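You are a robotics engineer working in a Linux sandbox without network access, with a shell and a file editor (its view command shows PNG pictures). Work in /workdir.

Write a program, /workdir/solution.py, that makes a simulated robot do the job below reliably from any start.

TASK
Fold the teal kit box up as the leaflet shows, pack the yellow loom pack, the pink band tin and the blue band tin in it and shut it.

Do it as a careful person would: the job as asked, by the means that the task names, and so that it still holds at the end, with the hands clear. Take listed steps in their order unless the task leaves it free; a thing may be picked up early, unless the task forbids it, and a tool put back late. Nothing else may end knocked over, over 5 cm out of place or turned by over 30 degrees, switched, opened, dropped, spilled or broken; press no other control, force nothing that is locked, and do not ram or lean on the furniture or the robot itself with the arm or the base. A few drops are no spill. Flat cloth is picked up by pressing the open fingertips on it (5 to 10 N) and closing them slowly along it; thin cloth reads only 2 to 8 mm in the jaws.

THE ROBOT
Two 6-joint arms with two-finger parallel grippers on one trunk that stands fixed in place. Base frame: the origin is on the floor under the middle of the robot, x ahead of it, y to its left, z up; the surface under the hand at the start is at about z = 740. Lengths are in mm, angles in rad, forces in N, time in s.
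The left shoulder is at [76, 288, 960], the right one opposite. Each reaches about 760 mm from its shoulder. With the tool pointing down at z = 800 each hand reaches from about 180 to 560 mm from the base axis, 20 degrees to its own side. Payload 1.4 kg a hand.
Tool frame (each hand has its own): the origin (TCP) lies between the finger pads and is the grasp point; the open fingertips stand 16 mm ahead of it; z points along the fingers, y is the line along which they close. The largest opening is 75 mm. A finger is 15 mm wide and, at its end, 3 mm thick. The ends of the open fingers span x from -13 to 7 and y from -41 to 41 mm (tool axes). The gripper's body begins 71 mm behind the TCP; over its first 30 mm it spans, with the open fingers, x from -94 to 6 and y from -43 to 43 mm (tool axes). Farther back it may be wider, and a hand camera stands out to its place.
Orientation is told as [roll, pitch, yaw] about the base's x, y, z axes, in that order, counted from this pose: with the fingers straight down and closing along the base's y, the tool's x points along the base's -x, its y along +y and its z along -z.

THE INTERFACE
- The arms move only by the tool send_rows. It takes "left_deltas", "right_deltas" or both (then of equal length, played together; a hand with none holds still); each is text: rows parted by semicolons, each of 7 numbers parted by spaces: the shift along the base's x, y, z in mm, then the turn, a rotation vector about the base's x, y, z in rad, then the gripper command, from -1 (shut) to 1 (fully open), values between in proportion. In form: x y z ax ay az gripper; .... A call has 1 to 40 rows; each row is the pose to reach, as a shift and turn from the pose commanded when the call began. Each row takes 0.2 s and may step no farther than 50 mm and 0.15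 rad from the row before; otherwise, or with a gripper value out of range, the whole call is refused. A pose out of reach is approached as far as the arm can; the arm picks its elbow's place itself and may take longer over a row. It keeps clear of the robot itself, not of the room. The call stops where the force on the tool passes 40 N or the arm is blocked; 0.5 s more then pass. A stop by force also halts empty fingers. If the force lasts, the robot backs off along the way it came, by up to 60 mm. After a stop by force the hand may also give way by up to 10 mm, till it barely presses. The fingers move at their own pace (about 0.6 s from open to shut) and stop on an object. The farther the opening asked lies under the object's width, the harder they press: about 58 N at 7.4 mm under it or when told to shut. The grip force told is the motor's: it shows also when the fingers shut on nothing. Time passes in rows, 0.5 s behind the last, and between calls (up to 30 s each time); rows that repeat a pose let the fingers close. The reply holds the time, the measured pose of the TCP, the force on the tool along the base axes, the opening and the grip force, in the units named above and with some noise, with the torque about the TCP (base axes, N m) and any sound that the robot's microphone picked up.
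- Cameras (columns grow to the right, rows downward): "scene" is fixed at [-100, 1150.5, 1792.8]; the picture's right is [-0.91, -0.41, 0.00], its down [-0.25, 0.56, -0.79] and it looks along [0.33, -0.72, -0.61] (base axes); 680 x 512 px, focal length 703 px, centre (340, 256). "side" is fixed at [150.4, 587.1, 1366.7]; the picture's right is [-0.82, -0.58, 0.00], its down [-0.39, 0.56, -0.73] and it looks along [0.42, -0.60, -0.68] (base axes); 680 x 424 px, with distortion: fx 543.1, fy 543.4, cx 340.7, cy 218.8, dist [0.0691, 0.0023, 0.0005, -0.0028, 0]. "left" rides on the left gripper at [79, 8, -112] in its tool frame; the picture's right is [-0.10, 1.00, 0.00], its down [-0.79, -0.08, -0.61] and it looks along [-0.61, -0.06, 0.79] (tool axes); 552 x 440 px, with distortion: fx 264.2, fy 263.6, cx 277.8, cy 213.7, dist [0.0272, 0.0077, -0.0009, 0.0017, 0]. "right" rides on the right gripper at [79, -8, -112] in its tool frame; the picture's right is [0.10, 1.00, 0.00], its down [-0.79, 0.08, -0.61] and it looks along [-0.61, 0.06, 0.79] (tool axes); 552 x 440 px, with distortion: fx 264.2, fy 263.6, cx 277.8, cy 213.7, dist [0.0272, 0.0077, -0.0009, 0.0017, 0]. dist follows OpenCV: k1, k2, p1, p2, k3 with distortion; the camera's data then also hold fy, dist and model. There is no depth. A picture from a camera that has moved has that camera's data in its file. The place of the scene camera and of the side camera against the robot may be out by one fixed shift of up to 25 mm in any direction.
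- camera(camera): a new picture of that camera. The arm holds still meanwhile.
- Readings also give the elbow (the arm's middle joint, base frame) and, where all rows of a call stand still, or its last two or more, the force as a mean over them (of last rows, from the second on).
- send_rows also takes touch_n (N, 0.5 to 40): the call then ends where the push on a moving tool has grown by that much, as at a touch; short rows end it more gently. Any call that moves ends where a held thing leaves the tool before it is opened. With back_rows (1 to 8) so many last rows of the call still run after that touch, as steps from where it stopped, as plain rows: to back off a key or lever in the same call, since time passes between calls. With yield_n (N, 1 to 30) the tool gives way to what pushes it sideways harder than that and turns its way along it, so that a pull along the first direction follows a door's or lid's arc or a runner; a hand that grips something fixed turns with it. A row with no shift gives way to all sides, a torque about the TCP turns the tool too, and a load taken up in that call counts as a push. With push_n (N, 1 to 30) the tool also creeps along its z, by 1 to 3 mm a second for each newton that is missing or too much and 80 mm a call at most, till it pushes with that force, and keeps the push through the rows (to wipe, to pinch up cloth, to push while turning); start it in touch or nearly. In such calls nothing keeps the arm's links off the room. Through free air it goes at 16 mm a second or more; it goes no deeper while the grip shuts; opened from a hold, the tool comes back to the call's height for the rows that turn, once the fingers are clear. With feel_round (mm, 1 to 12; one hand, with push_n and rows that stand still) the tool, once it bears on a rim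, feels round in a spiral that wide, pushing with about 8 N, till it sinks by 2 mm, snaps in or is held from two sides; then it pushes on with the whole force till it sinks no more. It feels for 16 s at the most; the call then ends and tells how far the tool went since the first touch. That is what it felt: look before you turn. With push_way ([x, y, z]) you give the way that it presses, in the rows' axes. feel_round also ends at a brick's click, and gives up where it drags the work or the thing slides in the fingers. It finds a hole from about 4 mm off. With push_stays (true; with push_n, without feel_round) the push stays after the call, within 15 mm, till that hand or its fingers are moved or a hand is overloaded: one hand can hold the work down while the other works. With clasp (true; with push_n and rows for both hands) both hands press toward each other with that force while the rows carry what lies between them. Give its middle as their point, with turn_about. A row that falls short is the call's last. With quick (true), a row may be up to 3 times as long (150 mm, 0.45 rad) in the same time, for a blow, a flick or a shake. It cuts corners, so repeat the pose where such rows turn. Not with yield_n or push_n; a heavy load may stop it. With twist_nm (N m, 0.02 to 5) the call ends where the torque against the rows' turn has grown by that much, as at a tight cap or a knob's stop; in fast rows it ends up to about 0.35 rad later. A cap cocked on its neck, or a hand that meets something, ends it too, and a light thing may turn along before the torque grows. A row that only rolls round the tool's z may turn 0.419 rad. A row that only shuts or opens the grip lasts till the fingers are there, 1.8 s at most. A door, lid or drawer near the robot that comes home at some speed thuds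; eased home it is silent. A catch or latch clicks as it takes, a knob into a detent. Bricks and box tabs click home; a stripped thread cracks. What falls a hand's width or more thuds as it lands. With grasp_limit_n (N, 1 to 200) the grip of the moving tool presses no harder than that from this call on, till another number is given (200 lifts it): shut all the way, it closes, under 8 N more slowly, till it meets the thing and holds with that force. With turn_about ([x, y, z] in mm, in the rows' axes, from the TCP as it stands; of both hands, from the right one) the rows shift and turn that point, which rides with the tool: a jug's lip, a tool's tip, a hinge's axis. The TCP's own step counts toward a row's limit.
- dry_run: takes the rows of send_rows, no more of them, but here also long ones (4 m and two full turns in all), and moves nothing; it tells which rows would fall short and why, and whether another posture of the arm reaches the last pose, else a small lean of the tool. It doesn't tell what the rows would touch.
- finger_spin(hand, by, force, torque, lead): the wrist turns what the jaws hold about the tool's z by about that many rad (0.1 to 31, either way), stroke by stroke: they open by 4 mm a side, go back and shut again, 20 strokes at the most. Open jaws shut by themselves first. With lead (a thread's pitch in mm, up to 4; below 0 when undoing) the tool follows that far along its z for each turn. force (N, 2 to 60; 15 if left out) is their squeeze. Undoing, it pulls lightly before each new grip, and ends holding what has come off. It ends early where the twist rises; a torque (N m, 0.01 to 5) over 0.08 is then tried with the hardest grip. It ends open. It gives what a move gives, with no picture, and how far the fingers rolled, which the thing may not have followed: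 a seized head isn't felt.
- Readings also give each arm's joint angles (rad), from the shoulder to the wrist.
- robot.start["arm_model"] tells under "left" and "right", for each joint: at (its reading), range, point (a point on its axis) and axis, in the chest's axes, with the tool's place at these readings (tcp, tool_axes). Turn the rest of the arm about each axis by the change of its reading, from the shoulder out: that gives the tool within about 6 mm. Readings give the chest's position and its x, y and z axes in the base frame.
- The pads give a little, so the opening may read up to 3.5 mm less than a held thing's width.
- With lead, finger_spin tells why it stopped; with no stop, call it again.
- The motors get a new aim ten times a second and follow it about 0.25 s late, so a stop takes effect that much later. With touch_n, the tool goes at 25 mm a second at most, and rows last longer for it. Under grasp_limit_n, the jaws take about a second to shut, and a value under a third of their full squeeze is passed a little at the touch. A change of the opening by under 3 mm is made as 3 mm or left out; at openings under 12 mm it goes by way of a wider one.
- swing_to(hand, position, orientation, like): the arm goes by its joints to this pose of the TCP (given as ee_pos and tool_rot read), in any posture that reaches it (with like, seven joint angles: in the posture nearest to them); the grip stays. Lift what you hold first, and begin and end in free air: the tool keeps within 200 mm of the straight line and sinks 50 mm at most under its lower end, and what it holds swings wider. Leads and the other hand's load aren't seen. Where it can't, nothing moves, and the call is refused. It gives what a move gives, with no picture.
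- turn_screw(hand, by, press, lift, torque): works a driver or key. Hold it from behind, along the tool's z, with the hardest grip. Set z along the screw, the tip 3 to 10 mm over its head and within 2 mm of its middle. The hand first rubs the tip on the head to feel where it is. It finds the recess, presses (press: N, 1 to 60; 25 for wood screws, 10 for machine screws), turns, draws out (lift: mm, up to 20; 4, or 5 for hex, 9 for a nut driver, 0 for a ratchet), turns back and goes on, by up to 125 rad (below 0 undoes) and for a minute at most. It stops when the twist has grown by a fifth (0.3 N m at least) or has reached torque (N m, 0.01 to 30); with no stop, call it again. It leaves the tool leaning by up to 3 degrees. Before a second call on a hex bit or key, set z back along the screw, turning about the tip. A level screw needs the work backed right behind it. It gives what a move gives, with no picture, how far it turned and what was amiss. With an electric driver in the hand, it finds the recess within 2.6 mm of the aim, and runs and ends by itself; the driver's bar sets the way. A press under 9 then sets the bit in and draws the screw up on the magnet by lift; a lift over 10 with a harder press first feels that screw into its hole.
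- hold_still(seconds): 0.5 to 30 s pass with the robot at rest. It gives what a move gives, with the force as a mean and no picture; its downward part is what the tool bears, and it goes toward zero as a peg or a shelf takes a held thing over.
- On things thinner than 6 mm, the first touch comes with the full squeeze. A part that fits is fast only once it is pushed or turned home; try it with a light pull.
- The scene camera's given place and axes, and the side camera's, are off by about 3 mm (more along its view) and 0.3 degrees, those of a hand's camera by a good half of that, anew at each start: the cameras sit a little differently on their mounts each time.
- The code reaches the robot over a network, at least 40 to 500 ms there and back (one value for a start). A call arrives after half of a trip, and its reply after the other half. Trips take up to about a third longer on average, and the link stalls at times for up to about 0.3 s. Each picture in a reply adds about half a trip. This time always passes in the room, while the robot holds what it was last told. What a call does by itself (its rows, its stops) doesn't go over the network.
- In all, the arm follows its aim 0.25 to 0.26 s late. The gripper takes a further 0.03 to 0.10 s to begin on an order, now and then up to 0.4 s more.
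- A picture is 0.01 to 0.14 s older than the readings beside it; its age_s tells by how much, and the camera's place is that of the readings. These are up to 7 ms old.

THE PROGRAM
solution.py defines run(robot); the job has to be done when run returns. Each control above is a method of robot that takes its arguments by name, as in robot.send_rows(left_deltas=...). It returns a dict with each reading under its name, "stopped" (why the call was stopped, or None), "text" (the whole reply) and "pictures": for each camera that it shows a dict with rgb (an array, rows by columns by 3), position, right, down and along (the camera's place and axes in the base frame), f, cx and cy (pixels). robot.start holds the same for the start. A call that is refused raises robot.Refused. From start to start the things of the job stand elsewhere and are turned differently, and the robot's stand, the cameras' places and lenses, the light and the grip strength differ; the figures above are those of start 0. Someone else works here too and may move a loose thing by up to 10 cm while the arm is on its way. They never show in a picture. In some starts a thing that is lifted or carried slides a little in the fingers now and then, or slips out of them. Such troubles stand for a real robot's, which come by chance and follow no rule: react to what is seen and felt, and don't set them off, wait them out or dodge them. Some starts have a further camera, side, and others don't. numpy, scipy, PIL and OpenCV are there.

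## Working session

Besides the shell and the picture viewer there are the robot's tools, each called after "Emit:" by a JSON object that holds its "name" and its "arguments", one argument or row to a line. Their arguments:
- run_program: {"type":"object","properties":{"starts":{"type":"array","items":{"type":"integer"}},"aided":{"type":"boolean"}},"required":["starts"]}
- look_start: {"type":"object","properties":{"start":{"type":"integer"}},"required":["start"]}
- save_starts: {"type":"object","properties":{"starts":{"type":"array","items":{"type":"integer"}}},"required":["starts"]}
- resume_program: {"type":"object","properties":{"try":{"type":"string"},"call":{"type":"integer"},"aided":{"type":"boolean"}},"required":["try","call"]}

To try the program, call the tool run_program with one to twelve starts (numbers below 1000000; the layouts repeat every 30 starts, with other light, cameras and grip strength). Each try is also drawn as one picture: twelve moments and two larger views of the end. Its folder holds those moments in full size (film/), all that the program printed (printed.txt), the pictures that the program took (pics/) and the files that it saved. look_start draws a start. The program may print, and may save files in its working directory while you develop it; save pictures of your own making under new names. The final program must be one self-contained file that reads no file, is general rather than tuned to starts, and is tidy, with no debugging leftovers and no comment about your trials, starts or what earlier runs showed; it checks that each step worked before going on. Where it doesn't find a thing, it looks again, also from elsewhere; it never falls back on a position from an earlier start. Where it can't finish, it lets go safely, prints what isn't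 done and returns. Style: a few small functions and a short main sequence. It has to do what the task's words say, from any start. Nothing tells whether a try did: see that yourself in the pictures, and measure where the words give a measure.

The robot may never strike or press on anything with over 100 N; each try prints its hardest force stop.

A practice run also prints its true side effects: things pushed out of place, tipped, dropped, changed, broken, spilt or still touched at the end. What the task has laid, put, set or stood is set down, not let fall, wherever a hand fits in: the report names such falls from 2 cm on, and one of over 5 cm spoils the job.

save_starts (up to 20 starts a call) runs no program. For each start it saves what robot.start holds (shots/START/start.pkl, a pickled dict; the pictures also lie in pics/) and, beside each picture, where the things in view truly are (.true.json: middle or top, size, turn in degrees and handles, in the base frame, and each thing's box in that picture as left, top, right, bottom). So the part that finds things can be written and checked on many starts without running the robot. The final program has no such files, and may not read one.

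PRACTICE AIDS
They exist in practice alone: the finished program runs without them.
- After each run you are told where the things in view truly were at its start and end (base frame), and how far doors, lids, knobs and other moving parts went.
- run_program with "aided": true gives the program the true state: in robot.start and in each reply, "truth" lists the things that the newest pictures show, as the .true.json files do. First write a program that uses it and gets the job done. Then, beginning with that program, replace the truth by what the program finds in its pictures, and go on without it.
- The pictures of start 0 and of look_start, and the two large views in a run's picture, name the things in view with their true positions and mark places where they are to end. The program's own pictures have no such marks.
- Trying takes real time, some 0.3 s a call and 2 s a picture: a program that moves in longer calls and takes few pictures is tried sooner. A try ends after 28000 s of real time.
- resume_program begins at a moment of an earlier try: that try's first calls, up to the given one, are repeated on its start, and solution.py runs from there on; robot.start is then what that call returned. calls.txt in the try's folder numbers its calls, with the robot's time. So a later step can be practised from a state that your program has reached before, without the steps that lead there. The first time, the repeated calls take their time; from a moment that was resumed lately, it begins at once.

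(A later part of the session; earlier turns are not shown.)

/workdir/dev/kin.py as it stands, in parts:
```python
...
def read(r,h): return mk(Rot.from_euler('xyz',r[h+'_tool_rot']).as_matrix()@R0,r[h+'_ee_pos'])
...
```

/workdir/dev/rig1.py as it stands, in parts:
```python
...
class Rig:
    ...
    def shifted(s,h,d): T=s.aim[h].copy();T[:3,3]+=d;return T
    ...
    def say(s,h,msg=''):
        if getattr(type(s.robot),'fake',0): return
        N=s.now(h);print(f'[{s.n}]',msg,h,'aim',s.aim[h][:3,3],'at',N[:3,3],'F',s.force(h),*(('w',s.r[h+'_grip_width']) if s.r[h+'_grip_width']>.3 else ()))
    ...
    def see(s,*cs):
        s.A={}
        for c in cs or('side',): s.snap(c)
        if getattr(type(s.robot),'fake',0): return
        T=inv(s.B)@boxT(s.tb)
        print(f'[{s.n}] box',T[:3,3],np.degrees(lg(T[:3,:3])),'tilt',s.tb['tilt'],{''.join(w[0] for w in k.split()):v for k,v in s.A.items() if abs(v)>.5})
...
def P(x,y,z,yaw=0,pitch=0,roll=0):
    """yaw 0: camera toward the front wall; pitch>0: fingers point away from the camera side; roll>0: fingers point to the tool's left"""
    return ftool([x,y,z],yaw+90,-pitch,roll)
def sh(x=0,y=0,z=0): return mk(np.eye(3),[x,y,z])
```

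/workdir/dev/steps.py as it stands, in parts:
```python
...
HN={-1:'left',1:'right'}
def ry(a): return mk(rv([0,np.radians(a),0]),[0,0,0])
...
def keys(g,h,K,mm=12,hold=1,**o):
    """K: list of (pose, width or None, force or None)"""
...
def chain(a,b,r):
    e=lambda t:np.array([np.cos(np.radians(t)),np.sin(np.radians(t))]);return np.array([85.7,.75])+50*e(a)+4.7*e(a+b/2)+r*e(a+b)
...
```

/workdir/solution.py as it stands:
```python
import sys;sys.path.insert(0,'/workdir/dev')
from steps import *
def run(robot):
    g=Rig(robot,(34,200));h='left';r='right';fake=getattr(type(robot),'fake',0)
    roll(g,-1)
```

Emit:
{"name": "resume_program", "arguments": {
  "try": "034_start19",
  "call": 200,
  "aided": true
}}

```text
start 19: the program ran to its end; ended at 301 s after 21 calls; force stops 0; side effects: kit box is still touched; picture: runs/035_start19/film.png
truly, at the start (base frame, mm): teal kit box middle [334.0, 22.0, 741.0], turned -115.0 degrees; yellow loom pack middle [396.0, -427.0, 758.0], turned 152.0 degrees; teal kit box inside top [338.0, 20.0, 742.0], turned -115.0 degrees; pink band tin middle [467.0, -295.0, 757.0], turned 152.0 degrees; blue band tin middle [431.0, -361.0, 757.0], turned 152.0 degrees; teal kit box front wall middle [266.0, 53.0, 741.0], turned to 0.0 degrees (shut 90.0, open 0.0); teal kit box right front ear middle [223.0, -43.0, 741.0], turned to -0.0 degrees (shut 90.0, open 0.0); teal kit box right outer wall middle [288.0, -79.0, 741.0], turned to -0.0 degrees (shut 90.0, open 0.0); teal kit box right wall top middle [277.0, -104.0, 741.0], turned to -0.0 degrees (shut 90.0, open 0.0); teal kit box right inner wall middle [265.0, -128.0, 741.0], turned to -0.0 degrees (shut 90.0, open 0.0); teal kit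 box right back ear middle [358.0, -105.0, 741.0], turned to 0.0 degrees (shut 90.0, open 0.0); teal kit box back wall middle [403.0, -10.0, 741.0], turned to -0.0 degrees (shut 90.0, open 0.0); teal kit box left front ear middle [311.0, 149.0, 741.0], turned to -0.0 degrees (shut 90.0, open 0.0); teal kit box left outer wall middle [381.0, 123.0, 741.0], turned to -0.0 degrees (shut 90.0, open 0.0); party goods board middle [431.0, -361.0, 744.0], turned 152.0 degrees; teal kit box left wall top middle [392.0, 148.0, 741.0], turned to -0.0 degrees (shut 90.0, open 0.0)
truly, at the end (base frame, mm): teal kit box middle [371.0, 84.0, 741.0], turned -94.0 degrees; yellow loom pack middle [396.0, -427.0, 758.0], turned 152.0 degrees; teal kit box inside top [375.0, 84.0, 742.0], turned -94.0 degrees; pink band tin middle [467.0, -295.0, 757.0], turned 152.0 degrees; blue band tin middle [431.0, -361.0, 757.0], turned 152.0 degrees; teal kit box right outer wall middle [364.0, -26.0, 741.0], turned to 0.0 degrees (shut 90.0, open 0.0); teal kit box right back ear middle [425.0, -25.0, 762.0], turned to 0.9 degrees (shut 90.0, open 0.0); teal kit box right wall top middle [362.0, -54.0, 741.0], turned to 1.3 degrees (shut 90.0, open 0.0); teal kit box right front ear middle [304.0, -17.0, 763.0], turned to -1.3 degrees (shut 90.0, open 0.0); teal kit box left front ear middle [337.0, 174.0, 771.0], turned to 80.9 degrees (shut 90.0, open 0.0); teal kit box right inner wall middle [360.0, -80.0, 742.0], turned to -0.0 degrees (shut 90.0, open 0.0); teal kit box back wall middle [433.0, 80.0, 764.0], turned to 64.4 degrees (shut 90.0, open 0.0); teal kit box left back ear middle [418.0, 168.0, 771.0], turned to 81.1 degrees (shut 90.0, open 0.0); teal kit box left lid wing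 middle [473.0, 174.0, 832.0], turned to 1.4 degrees (shut 90.0, open 0.0); teal kit box right lid wing middle [460.0, -17.0, 832.0], turned to 1.4 degrees (shut 90.0, open 0.0); teal kit box left outer wall middle [378.0, 195.0, 744.0], turned to 7.9 degrees (shut 90.0, open 0.0)
truly, parts that move: teal kit box front wall turns from 90 (shut) to 0 (open) degrees: 0 at the start, 0 to 67 on the way, 67 at the end; teal kit box right front ear turns from 90 (shut) to 0 (open) degrees: -0 at the start, -1.3 to -0 on the way, -1.3 at the end; teal kit box right outer wall turns from 90 (shut) to 0 (open) degrees: -0 at the start, -0 to -0 on the way, 0 at the end; teal kit box right wall top turns from 90 (shut) to 0 (open) degrees: -0 at the start, -0 to 1.3 on the way, 1.3 at the end; teal kit box right inner wall turns from 90 (shut) to 0 (open) degrees: -0 at the start, -0 to -0 on the way, -0 at the end; teal kit box right back ear turns from 90 (shut) to 0 (open) degrees: 0 at the start, 0 to 0.9 on the way, 0.9 at the end; teal kit box back wall turns from 90 (shut) to 0 (open) degrees: -0 at the start, -0 to 64.4 on the way, 64.4 at the end; teal kit box left front ear turns from 90 (shut) to 0 (open) degrees: -0 at the start, -0 to 92.7 on the way, 80.9 at the end
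[203] box [1.  0.1 1. ] [0. 0. 0.] tilt 0 {'liw': -1.3, 'rbe': 0.9, 'lwt': 21.5, 'rwt': 1.3, 'rfe': -1.3, 'low': 6.2, 'bw': 64.4, 'rlw': 1.4, 'fw': 67.0}
[204]  left aim [-134.     0.    65.7] at [-133.9   -1.3   64.7] F [-0.2 -0.3  0. ]
[205] box [1.  0.1 1. ] [0. 0. 0.] tilt 0 {'rbe': 0.9, 'rwt': 1.3, 'lwt': 21.9, 'lfe': 80.8, 'rfe': -1.3, 'low': 7.9, 'bw': 64.4, 'lbe': 81.1}
[206]  left aim [-85.    0.   53.5] at [-85.    1.5  53.9] F [-0.  -0.  -0.3] w 39.6
[208] box [1.  0.1 1. ] [0. 0. 0.] tilt 0 {'rbe': 0.9, 'lfe': 80.8, 'lbe': 81.1, 'rwt': 1.3, 'low': 7.9, 'lwt': 21.9, 'rfe': -1.3, 'bw': 64.4}
[209]  left aim [-69.7   0.   46.6] at [-69.5   0.5  46.2] F [-0.4 -0.3  0.2] w 39.6
[210] box [1.  0.1 1. ] [0. 0. 0.] tilt 0 {'lfe': 80.8, 'rbe': 0.9, 'lbe': 81.1, 'rwt': 1.3, 'low': 7.9, 'lwt': 21.9, 'rfe': -1.3, 'bw': 64.4}
[211]  left aim [-70.4   0.   27.2] at [-73.   -1.6  25.5] F [ 0.3  0.3 -0.6] w 39.6
[213] box [1.  0.1 1. ] [0. 0. 0.] tilt 0 {'lfe': 80.8, 'rbe': 0.9, 'low': 7.9, 'lbe': 81.1, 'rwt': 1.3, 'lwt': 21.9, 'rfe': -1.3, 'bw': 64.4}
[214]  left aim [-79.5   0.   14. ] at [-79.7   3.2  16.2] F [ 0.2 -0.5 -0.7] w 18.6
[215] box [1.  0.1 1. ] [0. 0. 0.] tilt 0 {'lfe': 83.0, 'low': 7.9, 'lbe': 81.1, 'rbe': 0.9, 'lwt': 21.9, 'rwt': 1.3, 'rfe': -1.3, 'bw': 64.4}
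[216]  left aim [-83.5   0.   14. ] at [-81.6   4.1  15.9] F [-0.2 -0.3 -0.1] w 0.6
[218] box [1.  0.1 1. ] [0. 0. 0.] tilt 0 {'lfe': 92.6, 'low': 7.9, 'lbe': 81.1, 'rbe': 0.9, 'lwt': 21.9, 'rwt': 1.3, 'rfe': -1.3, 'bw': 64.4}
[221] box [1.  0.1 1. ] [0. 0. 0.] tilt 0 {'rbe': 0.9, 'rwt': 1.3, 'rfe': -1.3, 'lfe': 80.9, 'bw': 64.4, 'lbe': 81.1, 'llw': 1.4, 'rlw': 1.4, 'low': 7.9}
```

```bash
cd /workdir; cat dev/show.py; ls runs/035_start19/pics | head -30; cat runs/035_start19/printed.txt | head -5
```

```text
import sys;sys.path.insert(0,'/workdir/dev')
from util import *
import os
run=sorted(glob.glob('/workdir/runs/*'))[-1] if len(sys.argv)<2 or sys.argv[1]=='-' else glob.glob(f'/workdir/runs/{sys.argv[1]}*')[0]
pat=sys.argv[2] if len(sys.argv)>2 else ''
sl=sys.argv[3] if len(sys.argv)>3 else ':'
fs=[f for f in sorted(glob.glob(run+'/pics/*.png')) if any(p in os.path.basename(f) for p in pat.split(',')) and not os.path.basename(f).startswith('000')]
fs=eval(f'fs[{sl}]');fs=fs if isinstance(fs,list) else [fs]
ims=[]
for f in fs:
    p=loadpic(f);im=p['rgb']
    if p['f']<300: im=im[::-1,::-1][100:].copy()
    else:
        c=proj(p,camT(p),np.array(eval(os.environ.get('C','[345,20,770]')),float));d=np.linalg.norm(p['position']-[345,20,770]);r=int(p['f']/d*float(os.environ.get('R',210)))
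        im=cv2.resize(cv2.getRectSubPix(im,(2*r,int(2*r*340/552)),tuple(map(float,c))),(552,340),interpolation=cv2.INTER_CUBIC)
    cv2.putText(im,os.path.basename(f)[:-4],(3,14),0,.5,(255,255,0),1);ims.append(im)
n=int(sys.argv[4]) if len(sys.argv)>4 else 3
montage(ims,n,'/workdir/pics/a.png',float(sys.argv[5]) if len(sys.argv)>5 else .85);print(run,len(fs))
248_scene.json
248_scene.png
251_left.json
251_left.png
253_left.json
253_left.png
255_left.json
255_left.png
256_scene.json
256_scene.png
258_left.json
258_left.png
260_left.json
260_left.png
261_scene.json
261_scene.png
263_left.json
263_left.png
265_left.json
265_left.png
266_scene.json
266_scene.png
268_left.json
268_left.png
269_scene.json
269_scene.png
[203] box [1.  0.1 1. ] [0. 0. 0.] tilt 0 {'liw': -1.3, 'rbe': 0.9, 'lwt': 21.5, 'rwt': 1.3, 'rfe': -1.3, 'low': 6.2, 'bw': 64.4, 'rlw': 1.4, 'fw': 67.0}
[204]  left aim [-134.     0.    65.7] at [-133.9   -1.3   64.7] F [-0.2 -0.3  0. ]
[205] box [1.  0.1 1. ] [0. 0. 0.] tilt 0 {'rbe': 0.9, 'rwt': 1.3, 'lwt': 21.9, 'lfe': 80.8, 'rfe': -1.3, 'low': 7.9, 'bw': 64.4, 'lbe': 81.1}
[206]  left aim [-85.    0.   53.5] at [-85.    1.5  53.9] F [-0.  -0.  -0.3] w 39.6
[208] box [1.  0.1 1. ] [0. 0. 0.] tilt 0 {'rbe': 0.9, 'lfe': 80.8, 'lbe': 81.1, 'rwt': 1.3, 'low': 7.9, 'lwt': 21.9, 'rfe': -1.3, 'bw': 64.4}
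```

```bash
cd /workdir; C=[370,130,790] R=200 python3 dev/show.py - scene,left 0:4 2 .9
```

```text
/workdir/runs/035_start19 4
```

View /workdir/pics/a.png

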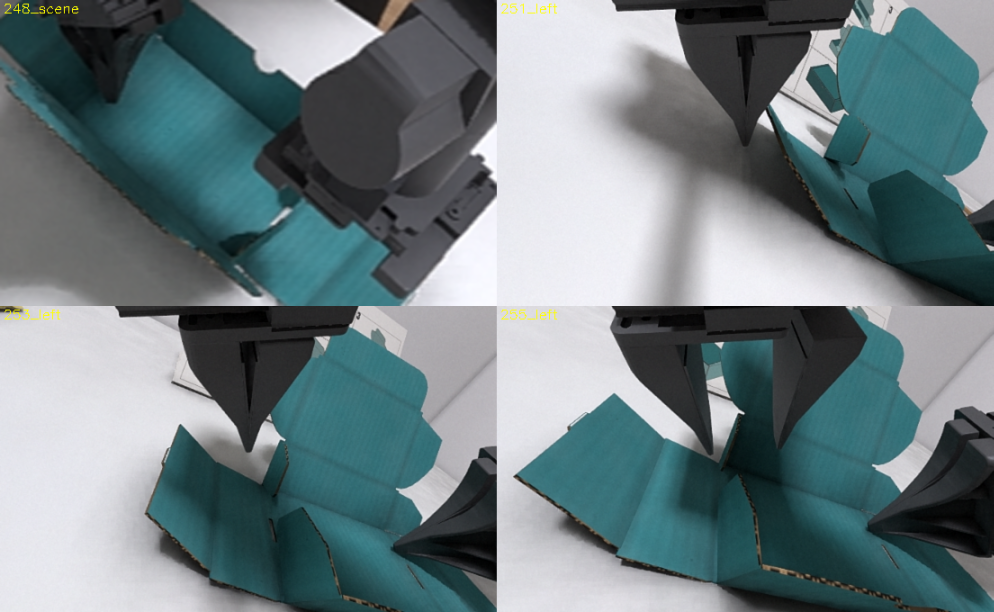

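```bash
cd /workdir; cat >> dev/steps.py <<'E'
def roll(g,s,w=44,pitch=25):
    h=HN[s];I=lambda x,z,r,w=w:sh(s*x,0,z)@ry(s*r)@P(0,0,0,0,pitch,0)@sh(0,-s*w/2)
    J=lambda x,z,r,w=60:I(x,z,r,-w)
    keys(g,h,[(J(205,60,30),60,O)],25,0)
    keys(g,h,[J(195,9,40),J(170,9,40)],20);g.see(h)
    c=lambda a,b:chain(a,b,24)
    keys(g,h,[J(160,24,40),J(*c(25,35),38),J(*c(40,50),35)],10);g.say(h);g.see(h)
    keys(g,h,[J(*c(50,65),33),J(*c(55,88),30),J(*c(53,110),25)],10);g.say(h);g.see(h)
    keys(g,h,[(I(*c(53,112),20,0),0),(I(*c(53,112),15),w)],10);g.say(h);g.see(h,'scene')
    keys(g,h,[I(*c(66,110),28),I(*c(78,115),28)],10);g.say(h);g.see(h,'scene')
    keys(g,h,[I(54,42,22),I(54,32,14)],8);g.say(h);g.see(h,'scene')
    keys(g,h,[(I(60,22,6,30),30),(I(70,16,0,19),19)],6);g.say(h);g.see(h)
    keys(g,h,[(I(83.5,14,0,0),0)],6,hold=3);g.say(h);g.see(h,'scene')
    keys(g,h,[(g.aim[h],25),g.shifted(h,[0,0,80])],15);g.see(h,'scene')
E
python3 dev/fake.py 19 34 200 | tail -3
```

```text
ok 224 calls 21 s
```

Emit:
{"name": "resume_program", "arguments": {
  "try": "034_start19",
  "call": 200,
  "aided": true
}}

```text
start 19: the program ran to its end; ended at 304 s after 24 calls; force stops 0; side effects: kit box is still touched; picture: runs/036_start19/film.png
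truly, at the start (base frame, mm): teal kit box middle [334.0, 22.0, 741.0], turned -115.0 degrees; yellow loom pack middle [396.0, -427.0, 758.0], turned 152.0 degrees; teal kit box inside top [338.0, 20.0, 742.0], turned -115.0 degrees; pink band tin middle [467.0, -295.0, 757.0], turned 152.0 degrees; blue band tin middle [431.0, -361.0, 757.0], turned 152.0 degrees; teal kit box front wall middle [266.0, 53.0, 741.0], turned to 0.0 degrees (shut 90.0, open 0.0); teal kit box right front ear middle [223.0, -43.0, 741.0], turned to -0.0 degrees (shut 90.0, open 0.0); teal kit box right outer wall middle [288.0, -79.0, 741.0], turned to -0.0 degrees (shut 90.0, open 0.0); teal kit box right wall top middle [277.0, -104.0, 741.0], turned to -0.0 degrees (shut 90.0, open 0.0); teal kit box right inner wall middle [265.0, -128.0, 741.0], turned to -0.0 degrees (shut 90.0, open 0.0); teal kit box right back ear middle [358.0, -105.0, 741.0], turned to 0.0 degrees (shut 90.0, open 0.0); teal kit box back wall middle [403.0, -10.0, 741.0], turned to -0.0 degrees (shut 90.0, open 0.0); teal kit box left front ear middle [311.0, 149.0, 741.0], turned to -0.0 degrees (shut 90.0, open 0.0); teal kit box left outer wall middle [381.0, 123.0, 741.0], turned to -0.0 degrees (shut 90.0, open 0.0); party goods board middle [431.0, -361.0, 744.0], turned 152.0 degrees; teal kit box left wall top middle [392.0, 148.0, 741.0], turned to -0.0 degrees (shut 90.0, open 0.0)
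truly, at the end (base frame, mm): teal kit box middle [371.0, 84.0, 741.0], turned -94.0 degrees; yellow loom pack middle [396.0, -427.0, 758.0], turned 152.0 degrees; teal kit box inside top [375.0, 84.0, 742.0], turned -94.0 degrees; pink band tin middle [467.0, -295.0, 757.0], turned 152.0 degrees; blue band tin middle [431.0, -361.0, 757.0], turned 152.0 degrees; teal kit box right outer wall middle [364.0, -26.0, 741.0], turned to 0.0 degrees (shut 90.0, open 0.0); teal kit box right back ear middle [425.0, -25.0, 762.0], turned to 0.9 degrees (shut 90.0, open 0.0); teal kit box right wall top middle [362.0, -54.0, 741.0], turned to 1.3 degrees (shut 90.0, open 0.0); teal kit box left inner wall middle [380.0, 207.0, 784.0], turned to 1.5 degrees (shut 90.0, open 0.0); teal kit box right front ear middle [304.0, -17.0, 762.0], turned to -1.3 degrees (shut 90.0, open 0.0); teal kit box left front ear middle [337.0, 174.0, 771.0], turned to 80.9 degrees (shut 90.0, open 0.0); teal kit box right inner wall middle [360.0, -80.0, 742.0], turned to -0.0 degrees (shut 90.0, open 0.0); teal kit box back wall middle [433.0, 80.0, 764.0], turned to 64.4 degrees (shut 90.0, open 0.0); teal kit box left back ear middle [419.0, 168.0, 771.0], turned to 81.1 degrees (shut 90.0, open 0.0); teal kit box left wall top middle [380.0, 217.0, 759.0], turned to 90.1 degrees (shut 90.0, open 0.0); teal kit box left outer wall middle [379.0, 194.0, 749.0], turned to 18.5 degrees (shut 90.0, open 0.0)
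truly, parts that move: teal kit box front wall turns from 90 (shut) to 0 (open) degrees: 0 at the start, 0 to 67 on the way, 67 at the end; teal kit box right front ear turns from 90 (shut) to 0 (open) degrees: -0 at the start, -1.3 to -0 on the way, -1.3 at the end; teal kit box right outer wall turns from 90 (shut) to 0 (open) degrees: -0 at the start, -0 to -0 on the way, 0 at the end; teal kit box right wall top turns from 90 (shut) to 0 (open) degrees: -0 at the start, -0 to 1.3 on the way, 1.3 at the end; teal kit box right inner wall turns from 90 (shut) to 0 (open) degrees: -0 at the start, -0 to -0 on the way, -0 at the end; teal kit box right back ear turns from 90 (shut) to 0 (open) degrees: 0 at the start, 0 to 0.9 on the way, 0.9 at the end; teal kit box back wall turns from 90 (shut) to 0 (open) degrees: -0 at the start, -0 to 64.4 on the way, 64.4 at the end; teal kit box left front ear turns from 90 (shut) to 0 (open) degrees: -0 at the start, -0 to 102.2 on the way, 80.9 at the end
[203] box [1.  0.1 1. ] [0. 0. 0.] tilt 0 {'liw': -1.3, 'lwt': 21.5, 'rbe': 0.9, 'rwt': 1.3, 'low': 6.2, 'lfe': 80.8, 'rfe': -1.3, 'bw': 64.4, 'lbe': 81.1}
[204]  left aim [-101.4   -0.    78.4] at [-105.1   -1.9   73.4] F [ 0.4 -0.1  0.6] w 59.1
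[205] box [1.  0.1 1. ] [0. 0. 0.] tilt 0 {'liw': 7.4, 'rbe': 0.9, 'lwt': 43.9, 'rwt': 1.3, 'lfe': 80.8, 'low': 31.7, 'rfe': -1.3, 'lbe': 81.1, 'bw': 64.4}
[206]  left aim [-64.2  -0.   64.8] at [-67.4  -1.   62.6] F [0.6 0.1 0.1] w 59.1
[207] box [1.  0.1 1. ] [0. 0. 0.] tilt 0 {'liw': 10.4, 'rbe': 0.9, 'lwt': 94.8, 'lfe': 80.8, 'rwt': 1.3, 'low': 49.2, 'lbe': 81.1, 'rfe': -1.3, 'bw': 64.4}
[208]  left aim [-112.3    0.    45.6] at [-114.     0.4   45.3] F [ 0.3  0.1 -0.2] w 44.4
[210] box [1.  0.1 1. ] [0. 0. 0.] tilt 0 {'liw': 3.3, 'rbe': 0.9, 'lwt': 71.9, 'lfe': 80.8, 'low': 12.7, 'rwt': 1.3, 'lbe': 81.1, 'rfe': -1.3, 'bw': 64.4}
[211]  left aim [-88.8   0.   37.2] at [-93.3   0.7  37. ] F [ 1.7  0.4 -1.5] w 44.4
[213] box [1.  0.1 1. ] [0. 0. 0.] tilt 0 {'liw': 8.0, 'lfe': 82.2, 'low': 12.2, 'lwt': 125.1, 'rbe': 0.9, 'lbe': 82.2, 'rwt': 1.3, 'rfe': -1.3, 'bw': 64.4}
[214]  left aim [-75.3   0.   26.7] at [-80.3   1.4  29. ] F [ 1.9  0.5 -2.8] w 44.4
[216] box [1.  0.1 1. ] [0. 0. 0.] tilt 0 {'liw': 7.2, 'lfe': 94.8, 'low': 13.7, 'rbe': 0.9, 'lbe': 94.5, 'lwt': 143.0, 'rwt': 1.3, 'rfe': -1.3, 'bw': 64.4}
[217]  left aim [-79.5   0.   16. ] at [-82.2   2.   18.6] F [ 0.8  0.4 -2.1] w 18.9
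[218] box [1.  0.1 1. ] [0. 0. 0.] tilt 0 {'liw': 7.7, 'lfe': 102.2, 'low': 10.7, 'lbe': 101.6, 'rbe': 0.9, 'lwt': 154.6, 'rwt': 1.3, 'rfe': -1.3, 'bw': 64.4}
[219]  left aim [-83.5   0.   14. ] at [-82.6   4.6  17. ] F [ 0.  -0.1 -1.1]
[221] box [1.  0.1 1. ] [0. 0. 0.] tilt 0 {'liw': 7.9, 'lfe': 98.5, 'low': 5.0, 'lbe': 98.2, 'rbe': 0.9, 'lwt': 158.3, 'rwt': 1.3, 'rfe': -1.3, 'bw': 64.4}
[224] box [1.  0.1 1. ] [0. 0. 0.] tilt 0 {'rbe': 0.9, 'rwt': 1.3, 'liw': 1.5, 'rfe': -1.3, 'lfe': 80.9, 'bw': 64.4, 'lbe': 81.1, 'lwt': 90.1, 'low': 18.5}
```

```bash
cd /workdir; C=[370,130,790] R=200 python3 dev/show.py - left 0:9 3 .75
```

```text
/workdir/runs/036_start19 9
```

View /workdir/pics/a.png

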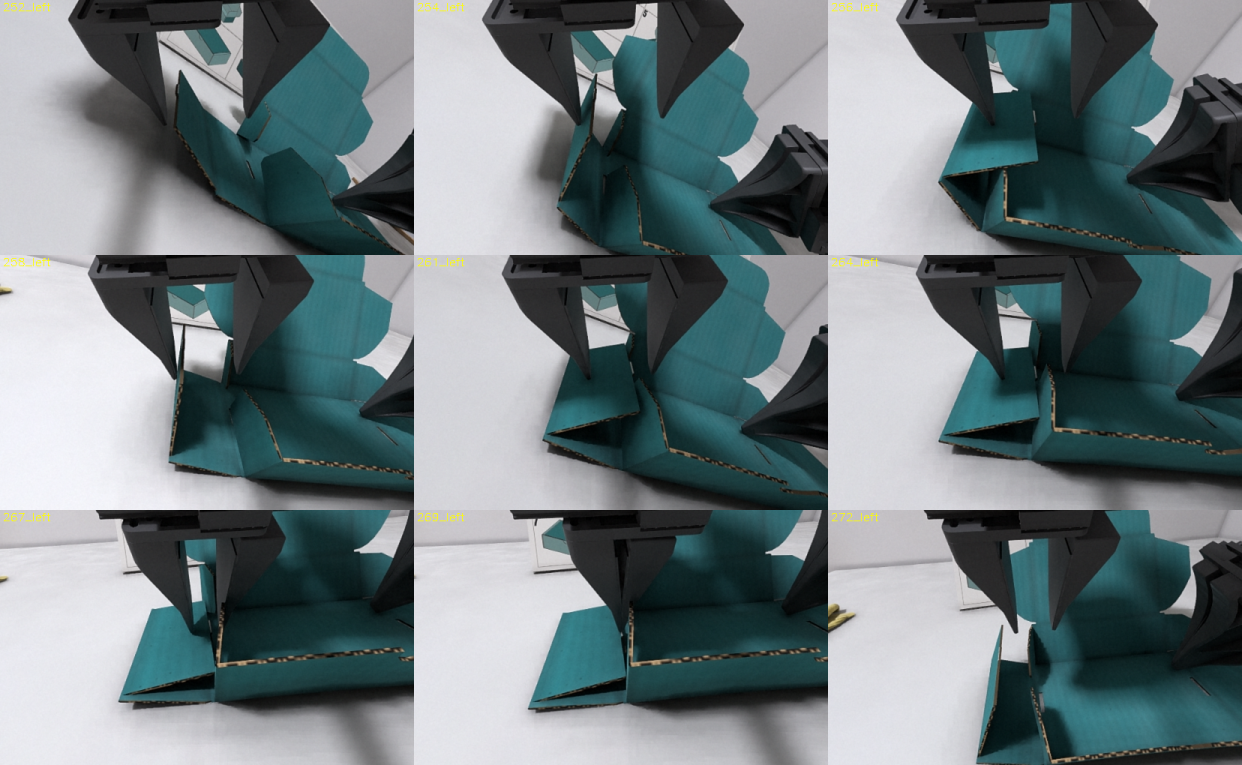

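```bash
cd /workdir; cat >> dev/steps.py <<'E'
def raise_side(g,s,pitch=25):
    h=HN[s];J=lambda x,z,r,w=50:sh(s*x,0,z)@ry(s*r)@P(0,0,0,0,pitch,0)@sh(0,s*w/2)
    keys(g,h,[(J(205,60,30),50,O)],25,0)
    keys(g,h,[J(195,9,40),J(170,9,40)],20)
    c=lambda a,b,w=0:J(*chain(a,b,24),90-a-b,w)
    keys(g,h,[J(160,24,40),c(22,32,50),(c(28,32),0)],10,2);g.say(h);g.see(h)
    keys(g,h,[c(50,30),c(75,30),c(100,30)],12);g.say(h);g.see(h,'scene')
    keys(g,h,[c(80,50),c(60,60)],12);g.say(h);g.see(h)
    keys(g,h,[c(50,40),(c(50,30),30),c(50,30)@sh(0,0,-40)],12);g.see(h)
def roll(g,s,w=34,pitch=25):
    h=HN[s];I=lambda x,z,r,w=w:sh(s*x,0,z)@ry(s*r)@P(0,0,0,0,pitch,0)@sh(0,-s*w/2)
    c=lambda a,b:chain(a,b,27)
    keys(g,h,[(I(165,110,20),w,O),I(160,64,28)],20);g.see(h)
    keys(g,h,[I(130,64,28),I(*c(60,55),28),I(*c(72,80),28)],10);g.say(h);g.see(h)
    keys(g,h,[I(*c(84,100),28)],10);g.say(h);g.see(h,'scene')
    keys(g,h,[I(57,42,22),I(57,32,14)],8);g.say(h);g.see(h,'scene')
    keys(g,h,[(I(62,22,6,28),28),(I(70,16,0,19),19)],6);g.say(h);g.see(h)
    keys(g,h,[(I(83.5,14,0,0),0)],6,hold=3);g.say(h);g.see(h,'scene')
    keys(g,h,[(g.aim[h],25),g.shifted(h,[0,0,80])],15);g.see(h,'scene')
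E
sed -i 's/    roll(g,-1)/    raise_side(g,-1);roll(g,-1)/' solution.py
python3 dev/fake.py 19 34 200 | tail -3
```

```text
   #205 arms 25 beam 70 table 14
ok 229 calls 29 s
```

Emit:
{"name": "resume_program", "arguments": {
  "try": "034_start19",
  "call": 200,
  "aided": true
}}

```text
start 19: the program ran to its end; ended at 293 s after 6 calls; force stops 0; side effects: kit box left inner is still touched; picture: runs/037_start19/film.png
truly, at the start (base frame, mm): teal kit box middle [334.0, 22.0, 741.0], turned -115.0 degrees; yellow loom pack middle [396.0, -427.0, 758.0], turned 152.0 degrees; teal kit box inside top [338.0, 20.0, 742.0], turned -115.0 degrees; pink band tin middle [467.0, -295.0, 757.0], turned 152.0 degrees; blue band tin middle [431.0, -361.0, 757.0], turned 152.0 degrees; teal kit box front wall middle [266.0, 53.0, 741.0], turned to 0.0 degrees (shut 90.0, open 0.0); teal kit box right front ear middle [223.0, -43.0, 741.0], turned to -0.0 degrees (shut 90.0, open 0.0); teal kit box right outer wall middle [288.0, -79.0, 741.0], turned to -0.0 degrees (shut 90.0, open 0.0); teal kit box right wall top middle [277.0, -104.0, 741.0], turned to -0.0 degrees (shut 90.0, open 0.0); teal kit box right inner wall middle [265.0, -128.0, 741.0], turned to -0.0 degrees (shut 90.0, open 0.0); teal kit box right back ear middle [358.0, -105.0, 741.0], turned to 0.0 degrees (shut 90.0, open 0.0); teal kit box back wall middle [403.0, -10.0, 741.0], turned to -0.0 degrees (shut 90.0, open 0.0); teal kit box left front ear middle [311.0, 149.0, 741.0], turned to -0.0 degrees (shut 90.0, open 0.0); teal kit box left outer wall middle [381.0, 123.0, 741.0], turned to -0.0 degrees (shut 90.0, open 0.0); party goods board middle [431.0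, -361.0, 744.0], turned 152.0 degrees; teal kit box left wall top middle [392.0, 148.0, 741.0], turned to -0.0 degrees (shut 90.0, open 0.0)
truly, at the end (base frame, mm): teal kit box middle [375.0, 81.0, 744.0], turned -94.0 degrees; yellow loom pack middle [396.0, -427.0, 758.0], turned 152.0 degrees; teal kit box inside top [379.0, 81.0, 745.0], turned -94.0 degrees; pink band tin middle [467.0, -295.0, 757.0], turned 152.0 degrees; blue band tin middle [431.0, -361.0, 757.0], turned 152.0 degrees; teal kit box left inner wall middle [382.0, 161.0, 819.0], turned to 6.9 degrees (shut 90.0, open 0.0); teal kit box right outer wall middle [367.0, -30.0, 742.0], turned to 1.3 degrees (shut 90.0, open 0.0); teal kit box left wall top middle [382.0, 176.0, 797.0], turned to 39.0 degrees (shut 90.0, open 0.0); teal kit box right back ear middle [428.0, -29.0, 762.0], turned to 0.9 degrees (shut 90.0, open 0.0); teal kit box left front ear middle [342.0, 169.0, 776.0], turned to 83.4 degrees (shut 90.0, open 0.0); teal kit box right wall top middle [365.0, -57.0, 742.0], turned to 1.3 degrees (shut 90.0, open 0.0); teal kit box left outer wall middle [382.0, 172.0, 770.0], turned to 76.4 degrees (shut 90.0, open 0.0); teal kit box left back ear middle [423.0, 163.0, 776.0], turned to 82.8 degrees (shut 90.0, open 0.0); teal kit box right front ear middle [307.0, -20.0, 763.0], turned to -1.3 degrees (shut 90.0, open 0.0); teal kit box back wall middle [437.0, 76.0, 765.0], turned to 64.4 degrees (shut 90.0, open 0.0); teal kit box right inner wall middle [363.0, -84.0, 742.0], turned to -0.0 degrees (shut 90.0, open 0.0)
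truly, parts that move: teal kit box front wall turns from 90 (shut) to 0 (open) degrees: 0 at the start, 0 to 67 on the way, 67 at the end; teal kit box right front ear turns from 90 (shut) to 0 (open) degrees: -0 at the start, -1.3 to -0 on the way, -1.3 at the end; teal kit box right outer wall turns from 90 (shut) to 0 (open) degrees: -0 at the start, -0 to 1.3 on the way, 1.3 at the end; teal kit box right wall top turns from 90 (shut) to 0 (open) degrees: -0 at the start, -0 to 1.3 on the way, 1.3 at the end; teal kit box right inner wall turns from 90 (shut) to 0 (open) degrees: -0 at the start, -0 to -0 on the way, -0 at the end; teal kit box right back ear turns from 90 (shut) to 0 (open) degrees: 0 at the start, 0 to 0.9 on the way, 0.9 at the end; teal kit box back wall turns from 90 (shut) to 0 (open) degrees: -0 at the start, -0 to 64.4 on the way, 64.4 at the end; teal kit box left front ear turns from 90 (shut) to 0 (open) degrees: -0 at the start, -0 to 83.5 on the way, 83.4 at the end
[203]  left aim [-145.2    0.    48.3] at [-144.5   -1.5   48.6] F [ 0.1  0.  -0.6] w 1.2
[204] box [0.9 1.1 1. ] [0. 0. 0.] tilt 0 {'liw': 3.8, 'lwt': 31.9, 'rbe': 0.9, 'rwt': 1.3, 'low': 23.4, 'lfe': 80.8, 'rfe': -1.3, 'bw': 64.4, 'lbe': 81.1}
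   ! 205 ['the left forearm leant on something, up to 10 N', 'stopped in row 14 (right hand): the arm was blocked (forearm on the other arm); the commanded pose is now the measured one']
```

```bash
cd /workdir; python3 - <<'E'
s=open('dev/steps.py').read()
s=s.replace("keys(g,h,[c(50,30),c(75,30),c(100,30)],12)","keys(g,h,[c(50,30),c(75,25),c(95,12)],12)").replace("keys(g,h,[c(80,50),c(60,60)],12)","keys(g,h,[c(70,35),c(55,50)],12)")
open('dev/steps.py','w').write(s)
E
python3 dev/fake.py 19 34 200 | tail -3; cat dev/fake.py dev/body.py
```

```text
ok 229 calls 28 s
"""python3 dev/fake.py START [run call]: kinematic check of solution.py"""
import sys,os,pickle,glob;sys.path.insert(0,'/workdir/dev')
from kin import *
import body,util
H=('left','right')
class Fake:
    fake=True
    class Refused(Exception): pass
    def __init__(s,n,st=None):
        S=util.start(n);s.K={h:Kin(S['arm_model'][h]) for h in H};s.T={h:read(S,h) for h in H};s.q={h:s.K[h].at for h in H};s.w={h:75 for h in H};s.n=0;s.t=0
        s.q0={};s.truth=list(util.truth(n).values());s.dq={h:np.zeros(6) for h in H}
        if st:
            s.T=dict(st['cmd']);s.n=st['n'];s.truth=[st['tb']];s.w={h:(st['g'][h]+1)*37.5 for h in H};s.dq=st['dq']
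            s.q={h:s.K[h].ik(s.T[h],st.get('qq',s.q)[h])[0] for h in H};s.first=True;s.q0=st['qq']
        s.start={**S,**s.out()}
    def out(s):
        o=dict(stopped=None,text='clock',truth=s.truth,clock=s.t)
        for h in H:
            j=np.zeros(7);j[JI]=s.q[h]
            o.update({h+'_ee_pos':s.T[h][:3,3],h+'_tool_rot':Rot.from_matrix(s.T[h][:3,:3]@R0).as_euler('xyz'),h+'_joint angles':j,h+'_wrist_force':np.zeros(3),h+'_ft_torque':np.zeros(3),h+'_grip_width':s.w[h],h+'_finger_force':0})
        return o
    def send_rows(s,**k):
        R={h:np.array([r.split() for r in k[h+'_deltas'].split(';')],float) for h in H if h+'_deltas' in k};C=dict(s.T);s.n+=1;m=[999,999,999]
        for i in range(len(next(iter(R.values())))):
            s.t+=.2
            for h in R:
                r=R[h][i];T=mk(rv(r[3:6])@C[h][:3,:3],C[h][:3,3]+r[:3])
                assert np.linalg.norm(T[:3,3]-s.T[h][:3,3])<50 and np.linalg.norm(lg(T[:3,:3]@s.T[h][:3,:3].T))<.15,('step',s.n,i)
                s.T[h]=T;s.q0.pop(h,0);s.q[h]=s.K[h].ik(T,s.q[h])[0];s.w[h]=(r[6]+1)*37.5
            S=[body.spheres(s.K[h],s.q0.get(h,s.q[h])+s.dq[h],s.w[h],d) for h,d in zip(H,(1,-1))]
            m=np.minimum(m,[body.gap(*S),min(map(body.beam,S)),min((a[22:,2]-a[22:,3]).min() for a in S)-740])
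        s.t+=.7
        if (m<[25,18,8]).any(): print(f'   #{s.n} arms {m[0]:.0f} beam {m[1]:.0f} table {m[2]:.0f}')
        return s.out()
    def camera(s,camera): s.n+=1;return dict(truth=s.truth,pictures={camera:None})
    def hold_still(s,seconds): s.n+=1;return s.out()
if __name__=='__main__':
    import runpy
    st=pickle.load(open(glob.glob(f'/workdir/runs/{int(sys.argv[2]):03d}*')[0]+f'/st{sys.argv[3]}.pkl','rb')) if len(sys.argv)>2 else None
    os.makedirs('/tmp/fk',exist_ok=True);os.chdir('/tmp/fk');r=Fake(int(sys.argv[1]),st)
    runpy.run_path('/workdir/solution.py')['run'](r);print('ok',r.n,'calls',round(r.t),'s')
import numpy as np,cv2
from kin import *
from util import proj,camT
from scipy.spatial import ConvexHull
def boxp(x,y,z): return np.array([[a,b,c] for a in x for b in y for c in z],float)
def cyl(a,b,r,n=10):
    a,b=np.array(a,float),np.array(b,float);d=(b-a)/np.linalg.norm(b-a);u=np.cross(d,[.3,.5,.8]);u/=np.linalg.norm(u);v=np.cross(d,u)
    c=r*(np.cos(t:=np.arange(n)*2*np.pi/n)[:,None]*u+np.sin(t)[:,None]*v);return np.vstack([a+c,b+c])
def hand(w,side):
    out={}
    for s in(1,-1):
        F=np.vstack([boxp((-5,6),(0,3),(16,)),boxp((-45,6),(0,22),(-60,)),boxp((-45,6),(0,22),(-71,))]);F[:,1]=(F[:,1]+w/2)*s;out['f%d'%s]=F
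    out['palm']=boxp((-94,6),(-43,43),(-71,-101))
    out['motor']=cyl((-44,0,-100),(-44,0,-150),33)
    out['rod']=cyl((-15,0,-112),(80,8*side,-116),7)
    out['cam']=boxp((68,96),(8*side-12,8*side+12),(-128,-104))
    return out
def draw(im,p,C,parts,col):
    for V in parts:
        uv=proj(p,C,V).astype(np.float32);cv2.polylines(im,[(cv2.convexHull(uv)*16).astype(np.int32)],True,col,1,cv2.LINE_AA,4)
def tf(T,V): return V@T[:3,:3].T+T[:3,3]
def line(a,b,r,n): return np.c_[np.linspace(a,b,n),np.linspace(*(r if np.ndim(r) else (r,r)),n)]
def spheres(K,q,w,side):
    T,A,P=K.fk(q,True);S=[]
    for s in(1,-1):
        S+=[line((0,s*(w/2+1.5),13),(-5,s*(w/2+10),-62),(4,11),6),line((-8,s*(w/2+3),0),(-38,s*(w/2+10),-62),(5,11),5)]
    S+=[line((x,-30,-86),(x,30,-86),15,4) for x in(-9,-32,-56,-79)]
    S+=[line((-44,0,-115),(-44,0,-175),33,3),line((-10,0,-135),(78,8*side,-125),8,6),[[83,8*side,-122,18]]]
    S=np.vstack(S);S[:,:3]=tf(T,S[:,:3]);c=tf(T,np.array([-44,0,-166.]))
    return np.vstack([S,line(c+A[4]*40,c+A[4]*72,36,2),line(P[3]-A[3]*15,P[3]+A[3]*15,38,2),line(P[3],P[2],33,7),line(P[2],P[1],35,7)])
def gap(a,b): return (np.linalg.norm(a[:,None,:3]-b[None,:,:3],axis=2)-a[:,3:]-b[:,3]).min()
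def beam(a,x=150,z0=850,z1=900):
    a=a[:-4];return (np.hypot(np.maximum(a[:,0]-x,0),np.maximum(np.maximum(z0-a[:,2],a[:,2]-z1),0))-a[:,3]).min()
```

Emit:
{"name": "resume_program", "arguments": {
  "try": "034_start19",
  "call": 200,
  "aided": true
}}

```text
start 19: the program ran to its end; ended at 312 s after 29 calls; force stops 0; side effects: kit box is still touched; picture: runs/038_start19/film.png
truly, at the start (base frame, mm): teal kit box middle [334.0, 22.0, 741.0], turned -115.0 degrees; yellow loom pack middle [396.0, -427.0, 758.0], turned 152.0 degrees; teal kit box inside top [338.0, 20.0, 742.0], turned -115.0 degrees; pink band tin middle [467.0, -295.0, 757.0], turned 152.0 degrees; blue band tin middle [431.0, -361.0, 757.0], turned 152.0 degrees; teal kit box front wall middle [266.0, 53.0, 741.0], turned to 0.0 degrees (shut 90.0, open 0.0); teal kit box right front ear middle [223.0, -43.0, 741.0], turned to -0.0 degrees (shut 90.0, open 0.0); teal kit box right outer wall middle [288.0, -79.0, 741.0], turned to -0.0 degrees (shut 90.0, open 0.0); teal kit box right wall top middle [277.0, -104.0, 741.0], turned to -0.0 degrees (shut 90.0, open 0.0); teal kit box right inner wall middle [265.0, -128.0, 741.0], turned to -0.0 degrees (shut 90.0, open 0.0); teal kit box right back ear middle [358.0, -105.0, 741.0], turned to 0.0 degrees (shut 90.0, open 0.0); teal kit box back wall middle [403.0, -10.0, 741.0], turned to -0.0 degrees (shut 90.0, open 0.0); teal kit box left front ear middle [311.0, 149.0, 741.0], turned to -0.0 degrees (shut 90.0, open 0.0); teal kit box left outer wall middle [381.0, 123.0, 741.0], turned to -0.0 degrees (shut 90.0, open 0.0); party goods board middle [431.0, -361.0, 744.0], turned 152.0 degrees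; teal kit box left wall top middle [392.0, 148.0, 741.0], turned to -0.0 degrees (shut 90.0, open 0.0)
truly, at the end (base frame, mm): teal kit box middle [375.0, 86.0, 741.0], turned -96.0 degrees; yellow loom pack middle [396.0, -427.0, 758.0], turned 152.0 degrees; teal kit box inside top [379.0, 85.0, 742.0], turned -96.0 degrees; pink band tin middle [467.0, -295.0, 757.0], turned 152.0 degrees; blue band tin middle [431.0, -361.0, 757.0], turned 152.0 degrees; teal kit box right outer wall middle [364.0, -25.0, 741.0], turned to 0.6 degrees (shut 90.0, open 0.0); teal kit box left inner wall middle [383.0, 167.0, 810.0], turned to 23.7 degrees (shut 90.0, open 0.0); teal kit box right back ear middle [430.0, -26.0, 759.0], turned to 0.9 degrees (shut 90.0, open 0.0); teal kit box right wall top middle [361.0, -52.0, 742.0], turned to 1.2 degrees (shut 90.0, open 0.0); teal kit box left wall top middle [385.0, 186.0, 791.0], turned to 41.1 degrees (shut 90.0, open 0.0); teal kit box right front ear middle [301.0, -13.0, 760.0], turned to -1.3 degrees (shut 90.0, open 0.0); teal kit box left front ear middle [339.0, 173.0, 772.0], turned to 89.7 degrees (shut 90.0, open 0.0); teal kit box right inner wall middle [359.0, -78.0, 742.0], turned to -0.0 degrees (shut 90.0, open 0.0); teal kit box left outer wall middle [384.0, 179.0, 765.0], turned to 71.8 degrees (shut 90.0, open 0.0); teal kit box back wall middle [442.0, 79.0, 760.0], turned to 50.8 degrees (shut 90.0, open 0.0); teal kit box left back ear middle [432.0, 164.0, 773.0], turned to 89.4 degrees (shut 90.0, open 0.0)
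truly, parts that move: teal kit box front wall turns from 90 (shut) to 0 (open) degrees: 0 at the start, 0 to 68.9 on the way, 61.2 at the end; teal kit box right front ear turns from 90 (shut) to 0 (open) degrees: -0 at the start, -1.3 to -0 on the way, -1.3 at the end; teal kit box right outer wall turns from 90 (shut) to 0 (open) degrees: -0 at the start, -0 to 0.6 on the way, 0.6 at the end; teal kit box right wall top turns from 90 (shut) to 0 (open) degrees: -0 at the start, -0 to 1.3 on the way, 1.2 at the end; teal kit box right inner wall turns from 90 (shut) to 0 (open) degrees: -0 at the start, -0 to -0 on the way, -0 at the end; teal kit box right back ear turns from 90 (shut) to 0 (open) degrees: 0 at the start, 0 to 0.9 on the way, 0.9 at the end; teal kit box back wall turns from 90 (shut) to 0 (open) degrees: -0 at the start, -0 to 68.3 on the way, 50.8 at the end; teal kit box left front ear turns from 90 (shut) to 0 (open) degrees: -0 at the start, -0 to 163 on the way, 89.7 at the end
[203]  left aim [-145.2    0.    48.3] at [-144.4   -0.7   48.4] F [-0.1 -0.  -0.5] w 1.2
[204] box [0.9 1.1 1. ] [0. 0. 0.] tilt 0 {'liw': 3.8, 'lwt': 32.2, 'rbe': 0.9, 'rwt': 1.3, 'low': 23.0, 'lfe': 80.8, 'rfe': -1.3, 'bw': 64.4, 'lbe': 81.1}
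[205]  left aim [-73.4   0.   78.1] at [-79.7   1.4  82.7] F [ 1.1 -0.3 -2.6] w 1.2
[207] box [0.9 1.1 2. ] [0. 0. 0.] tilt 1 {'lwt': 25.4, 'rbe': 0.9, 'rwt': 1.3, 'lfe': 86.8, 'low': 83.9, 'rfe': -1.3, 'lbe': 86.5, 'bw': 64.4}
[208]  left aim [-109.     0.    69.5] at [-109.1    1.8   72. ] F [ 0.3 -0.3 -1.8] w 1.2
[209] box [0.9 1.1 1. ] [0. 0. 0.] tilt 0 {'liw': 9.1, 'lwt': 45.4, 'rbe': 0.9, 'rwt': 1.3, 'lfe': 80.9, 'low': 51.5, 'lbe': 81.1, 'rfe': -1.3, 'bw': 64.4}
[211] box [0.9 2.1 1. ] [ 0.  0. -1.] tilt 0 {'rbe': 0.9, 'rwt': 1.2, 'liw': 1.4, 'rfe': -1.3, 'bw': 64.3, 'lwt': 23.3, 'lfe': 80.8, 'rlw': 1.4, 'fw': 67.0}
[213] box [0.9 2.1 1. ] [ 0.  0. -1.] tilt 0 {'rbe': 0.9, 'liw': 1.4, 'rwt': 1.2, 'lwt': 23.3, 'rfe': -1.3, 'bw': 64.3, 'low': 40.0, 'rlw': 1.4, 'lfe': 80.8}
[214]  left aim [-90.6   0.   57.4] at [-91.2   0.4  59.3] F [ 1.   0.6 -1.6] w 32.7
[215] box [0.9 2.1 1. ] [ 0.  0. -1.] tilt 0 {'lwt': 33.7, 'liw': 3.6, 'rbe': 0.9, 'low': 87.1, 'lfe': 88.2, 'rwt': 1.2, 'lbe': 88.1, 'rfe': -1.3, 'bw': 64.3}
[216]  left aim [-75.7   0.   44. ] at [-71.3   0.6  49.3] F [ 0.1  0.6 -2.2] w 32.7
[218] box [0.9 2.1 1. ] [ 0.  0. -1.] tilt 0 {'lwt': 48.0, 'liw': 9.1, 'low': 102.6, 'lfe': 122.5, 'rbe': 0.9, 'rwt': 1.2, 'lbe': 120.1, 'rfe': -1.3, 'bw': 64.3}
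[219]  left aim [-73.5   0.   27.9] at [-64.9   2.   40.4] F [  1.3   3.2 -10. ] w 32.7
[221] box [0.9 2.1 1. ] [ 0.  0. -1.] tilt 0 {'lwt': 43.2, 'low': 112.0, 'liw': 46.0, 'lfe': 139.5, 'rbe': 0.9, 'lbe': 138.8, 'rwt': 1.2, 'rfe': -1.3, 'bw': 68.3}
[222]  left aim [-79.5   0.   16. ] at [-60.4   6.   43.1] F [  0.4   7.1 -22. ] w 21.9
[223] box [0.9 2.1 1. ] [ 0.  0. -1.] tilt 0 {'lwt': 42.7, 'liw': 46.9, 'low': 112.2, 'rbe': 0.9, 'lfe': 140.3, 'lbe': 139.7, 'rwt': 1.2, 'rfe': -1.3, 'fw': 68.9}
[224]  left aim [-83.5   0.   14. ] at [-51.6  13.5  38.8] F [ -2.5   4.6 -15.1]
[226] box [-0.2  3.   1. ] [ 0.  0. -1.] tilt 0 {'lwt': 77.3, 'row': 0.6, 'low': 131.2, 'liw': 13.3, 'rbe': 0.9, 'rwt': 1.2, 'lfe': 162.5, 'lbe': 161.8, 'rfe': -1.3, 'fw': 61.2}
[229] box [-1.3  3.9  1. ] [ 0.  0. -2.] tilt 0 {'row': 0.6, 'liw': 23.7, 'rbe': 0.9, 'rwt': 1.2, 'lwt': 41.1, 'rfe': -1.3, 'lfe': 89.7, 'low': 71.8, 'bw': 50.8, 'lbe': 89.4}
```

```bash
cd /workdir; cat >> dev/steps.py <<'E'
def curl(g,s,pitch=25):
    h=HN[s];J=lambda x,z,r,w=60:sh(s*x,0,z)@ry(s*r)@P(0,0,0,0,pitch,0)@sh(0,s*w/2)
    keys(g,h,[(J(205,60,30),60,O)],25,0)
    keys(g,h,[J(195,9,40),J(170,9,40)],20,0)
    c=lambda a,b:chain(a,b,24)
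    keys(g,h,[J(160,24,40),J(*c(25,35),38),J(*c(33,65),35),J(*c(28,100),33)],10);g.say(h);g.see(h)
    keys(g,h,[J(*c(18,130),30),J(*c(14,155),30)],10);g.say(h);g.see(h)
    keys(g,h,[J(*c(18,130),30),J(*c(22,100),33),J(*c(22,70),35),J(165,45,35,75)],10);g.see(h)
def roll(g,s,pitch=25):
    h=HN[s];J=lambda x,z,r,w=75:(sh(s*x,0,z)@ry(s*r)@P(0,0,0,0,pitch,0)@sh(0,s*w/2),w)
    c=lambda a,r=38:(86.5+r*np.cos(np.radians(a))+2*np.sin(np.radians(a)),r*np.sin(np.radians(a))-2*np.cos(np.radians(a)))
    keys(g,h,[J(160,45,40),J(150,8,45),J(130,8,45)],12);g.say(h);g.see(h)
    keys(g,h,[J(*c(35),45),J(*c(55),42),J(*c(75),38),J(*c(92),35)],10);g.say(h);g.see(h,'scene')
    keys(g,h,[J(*c(92),35,42),J(*c(92,32),20,40)],8);g.say(h);g.see(h)
    keys(g,h,[J(*c(92,28),8,36),J(*c(92,22),2,28)],8);g.say(h);g.see(h)
    keys(g,h,[J(*c(92,16),0,16)],6);g.say(h);g.see(h)
    keys(g,h,[J(83.5,14,0,0)],6,hold=3);g.say(h);g.see(h,'scene')
    keys(g,h,[(g.aim[h],25),g.shifted(h,[0,0,80])],15);g.see(h,'scene')
E
sed -i 's/raise_side/curl/' solution.py
python3 dev/fake.py 19 34 200 | tail -3
```

```text
ok 225 calls 25 s
```

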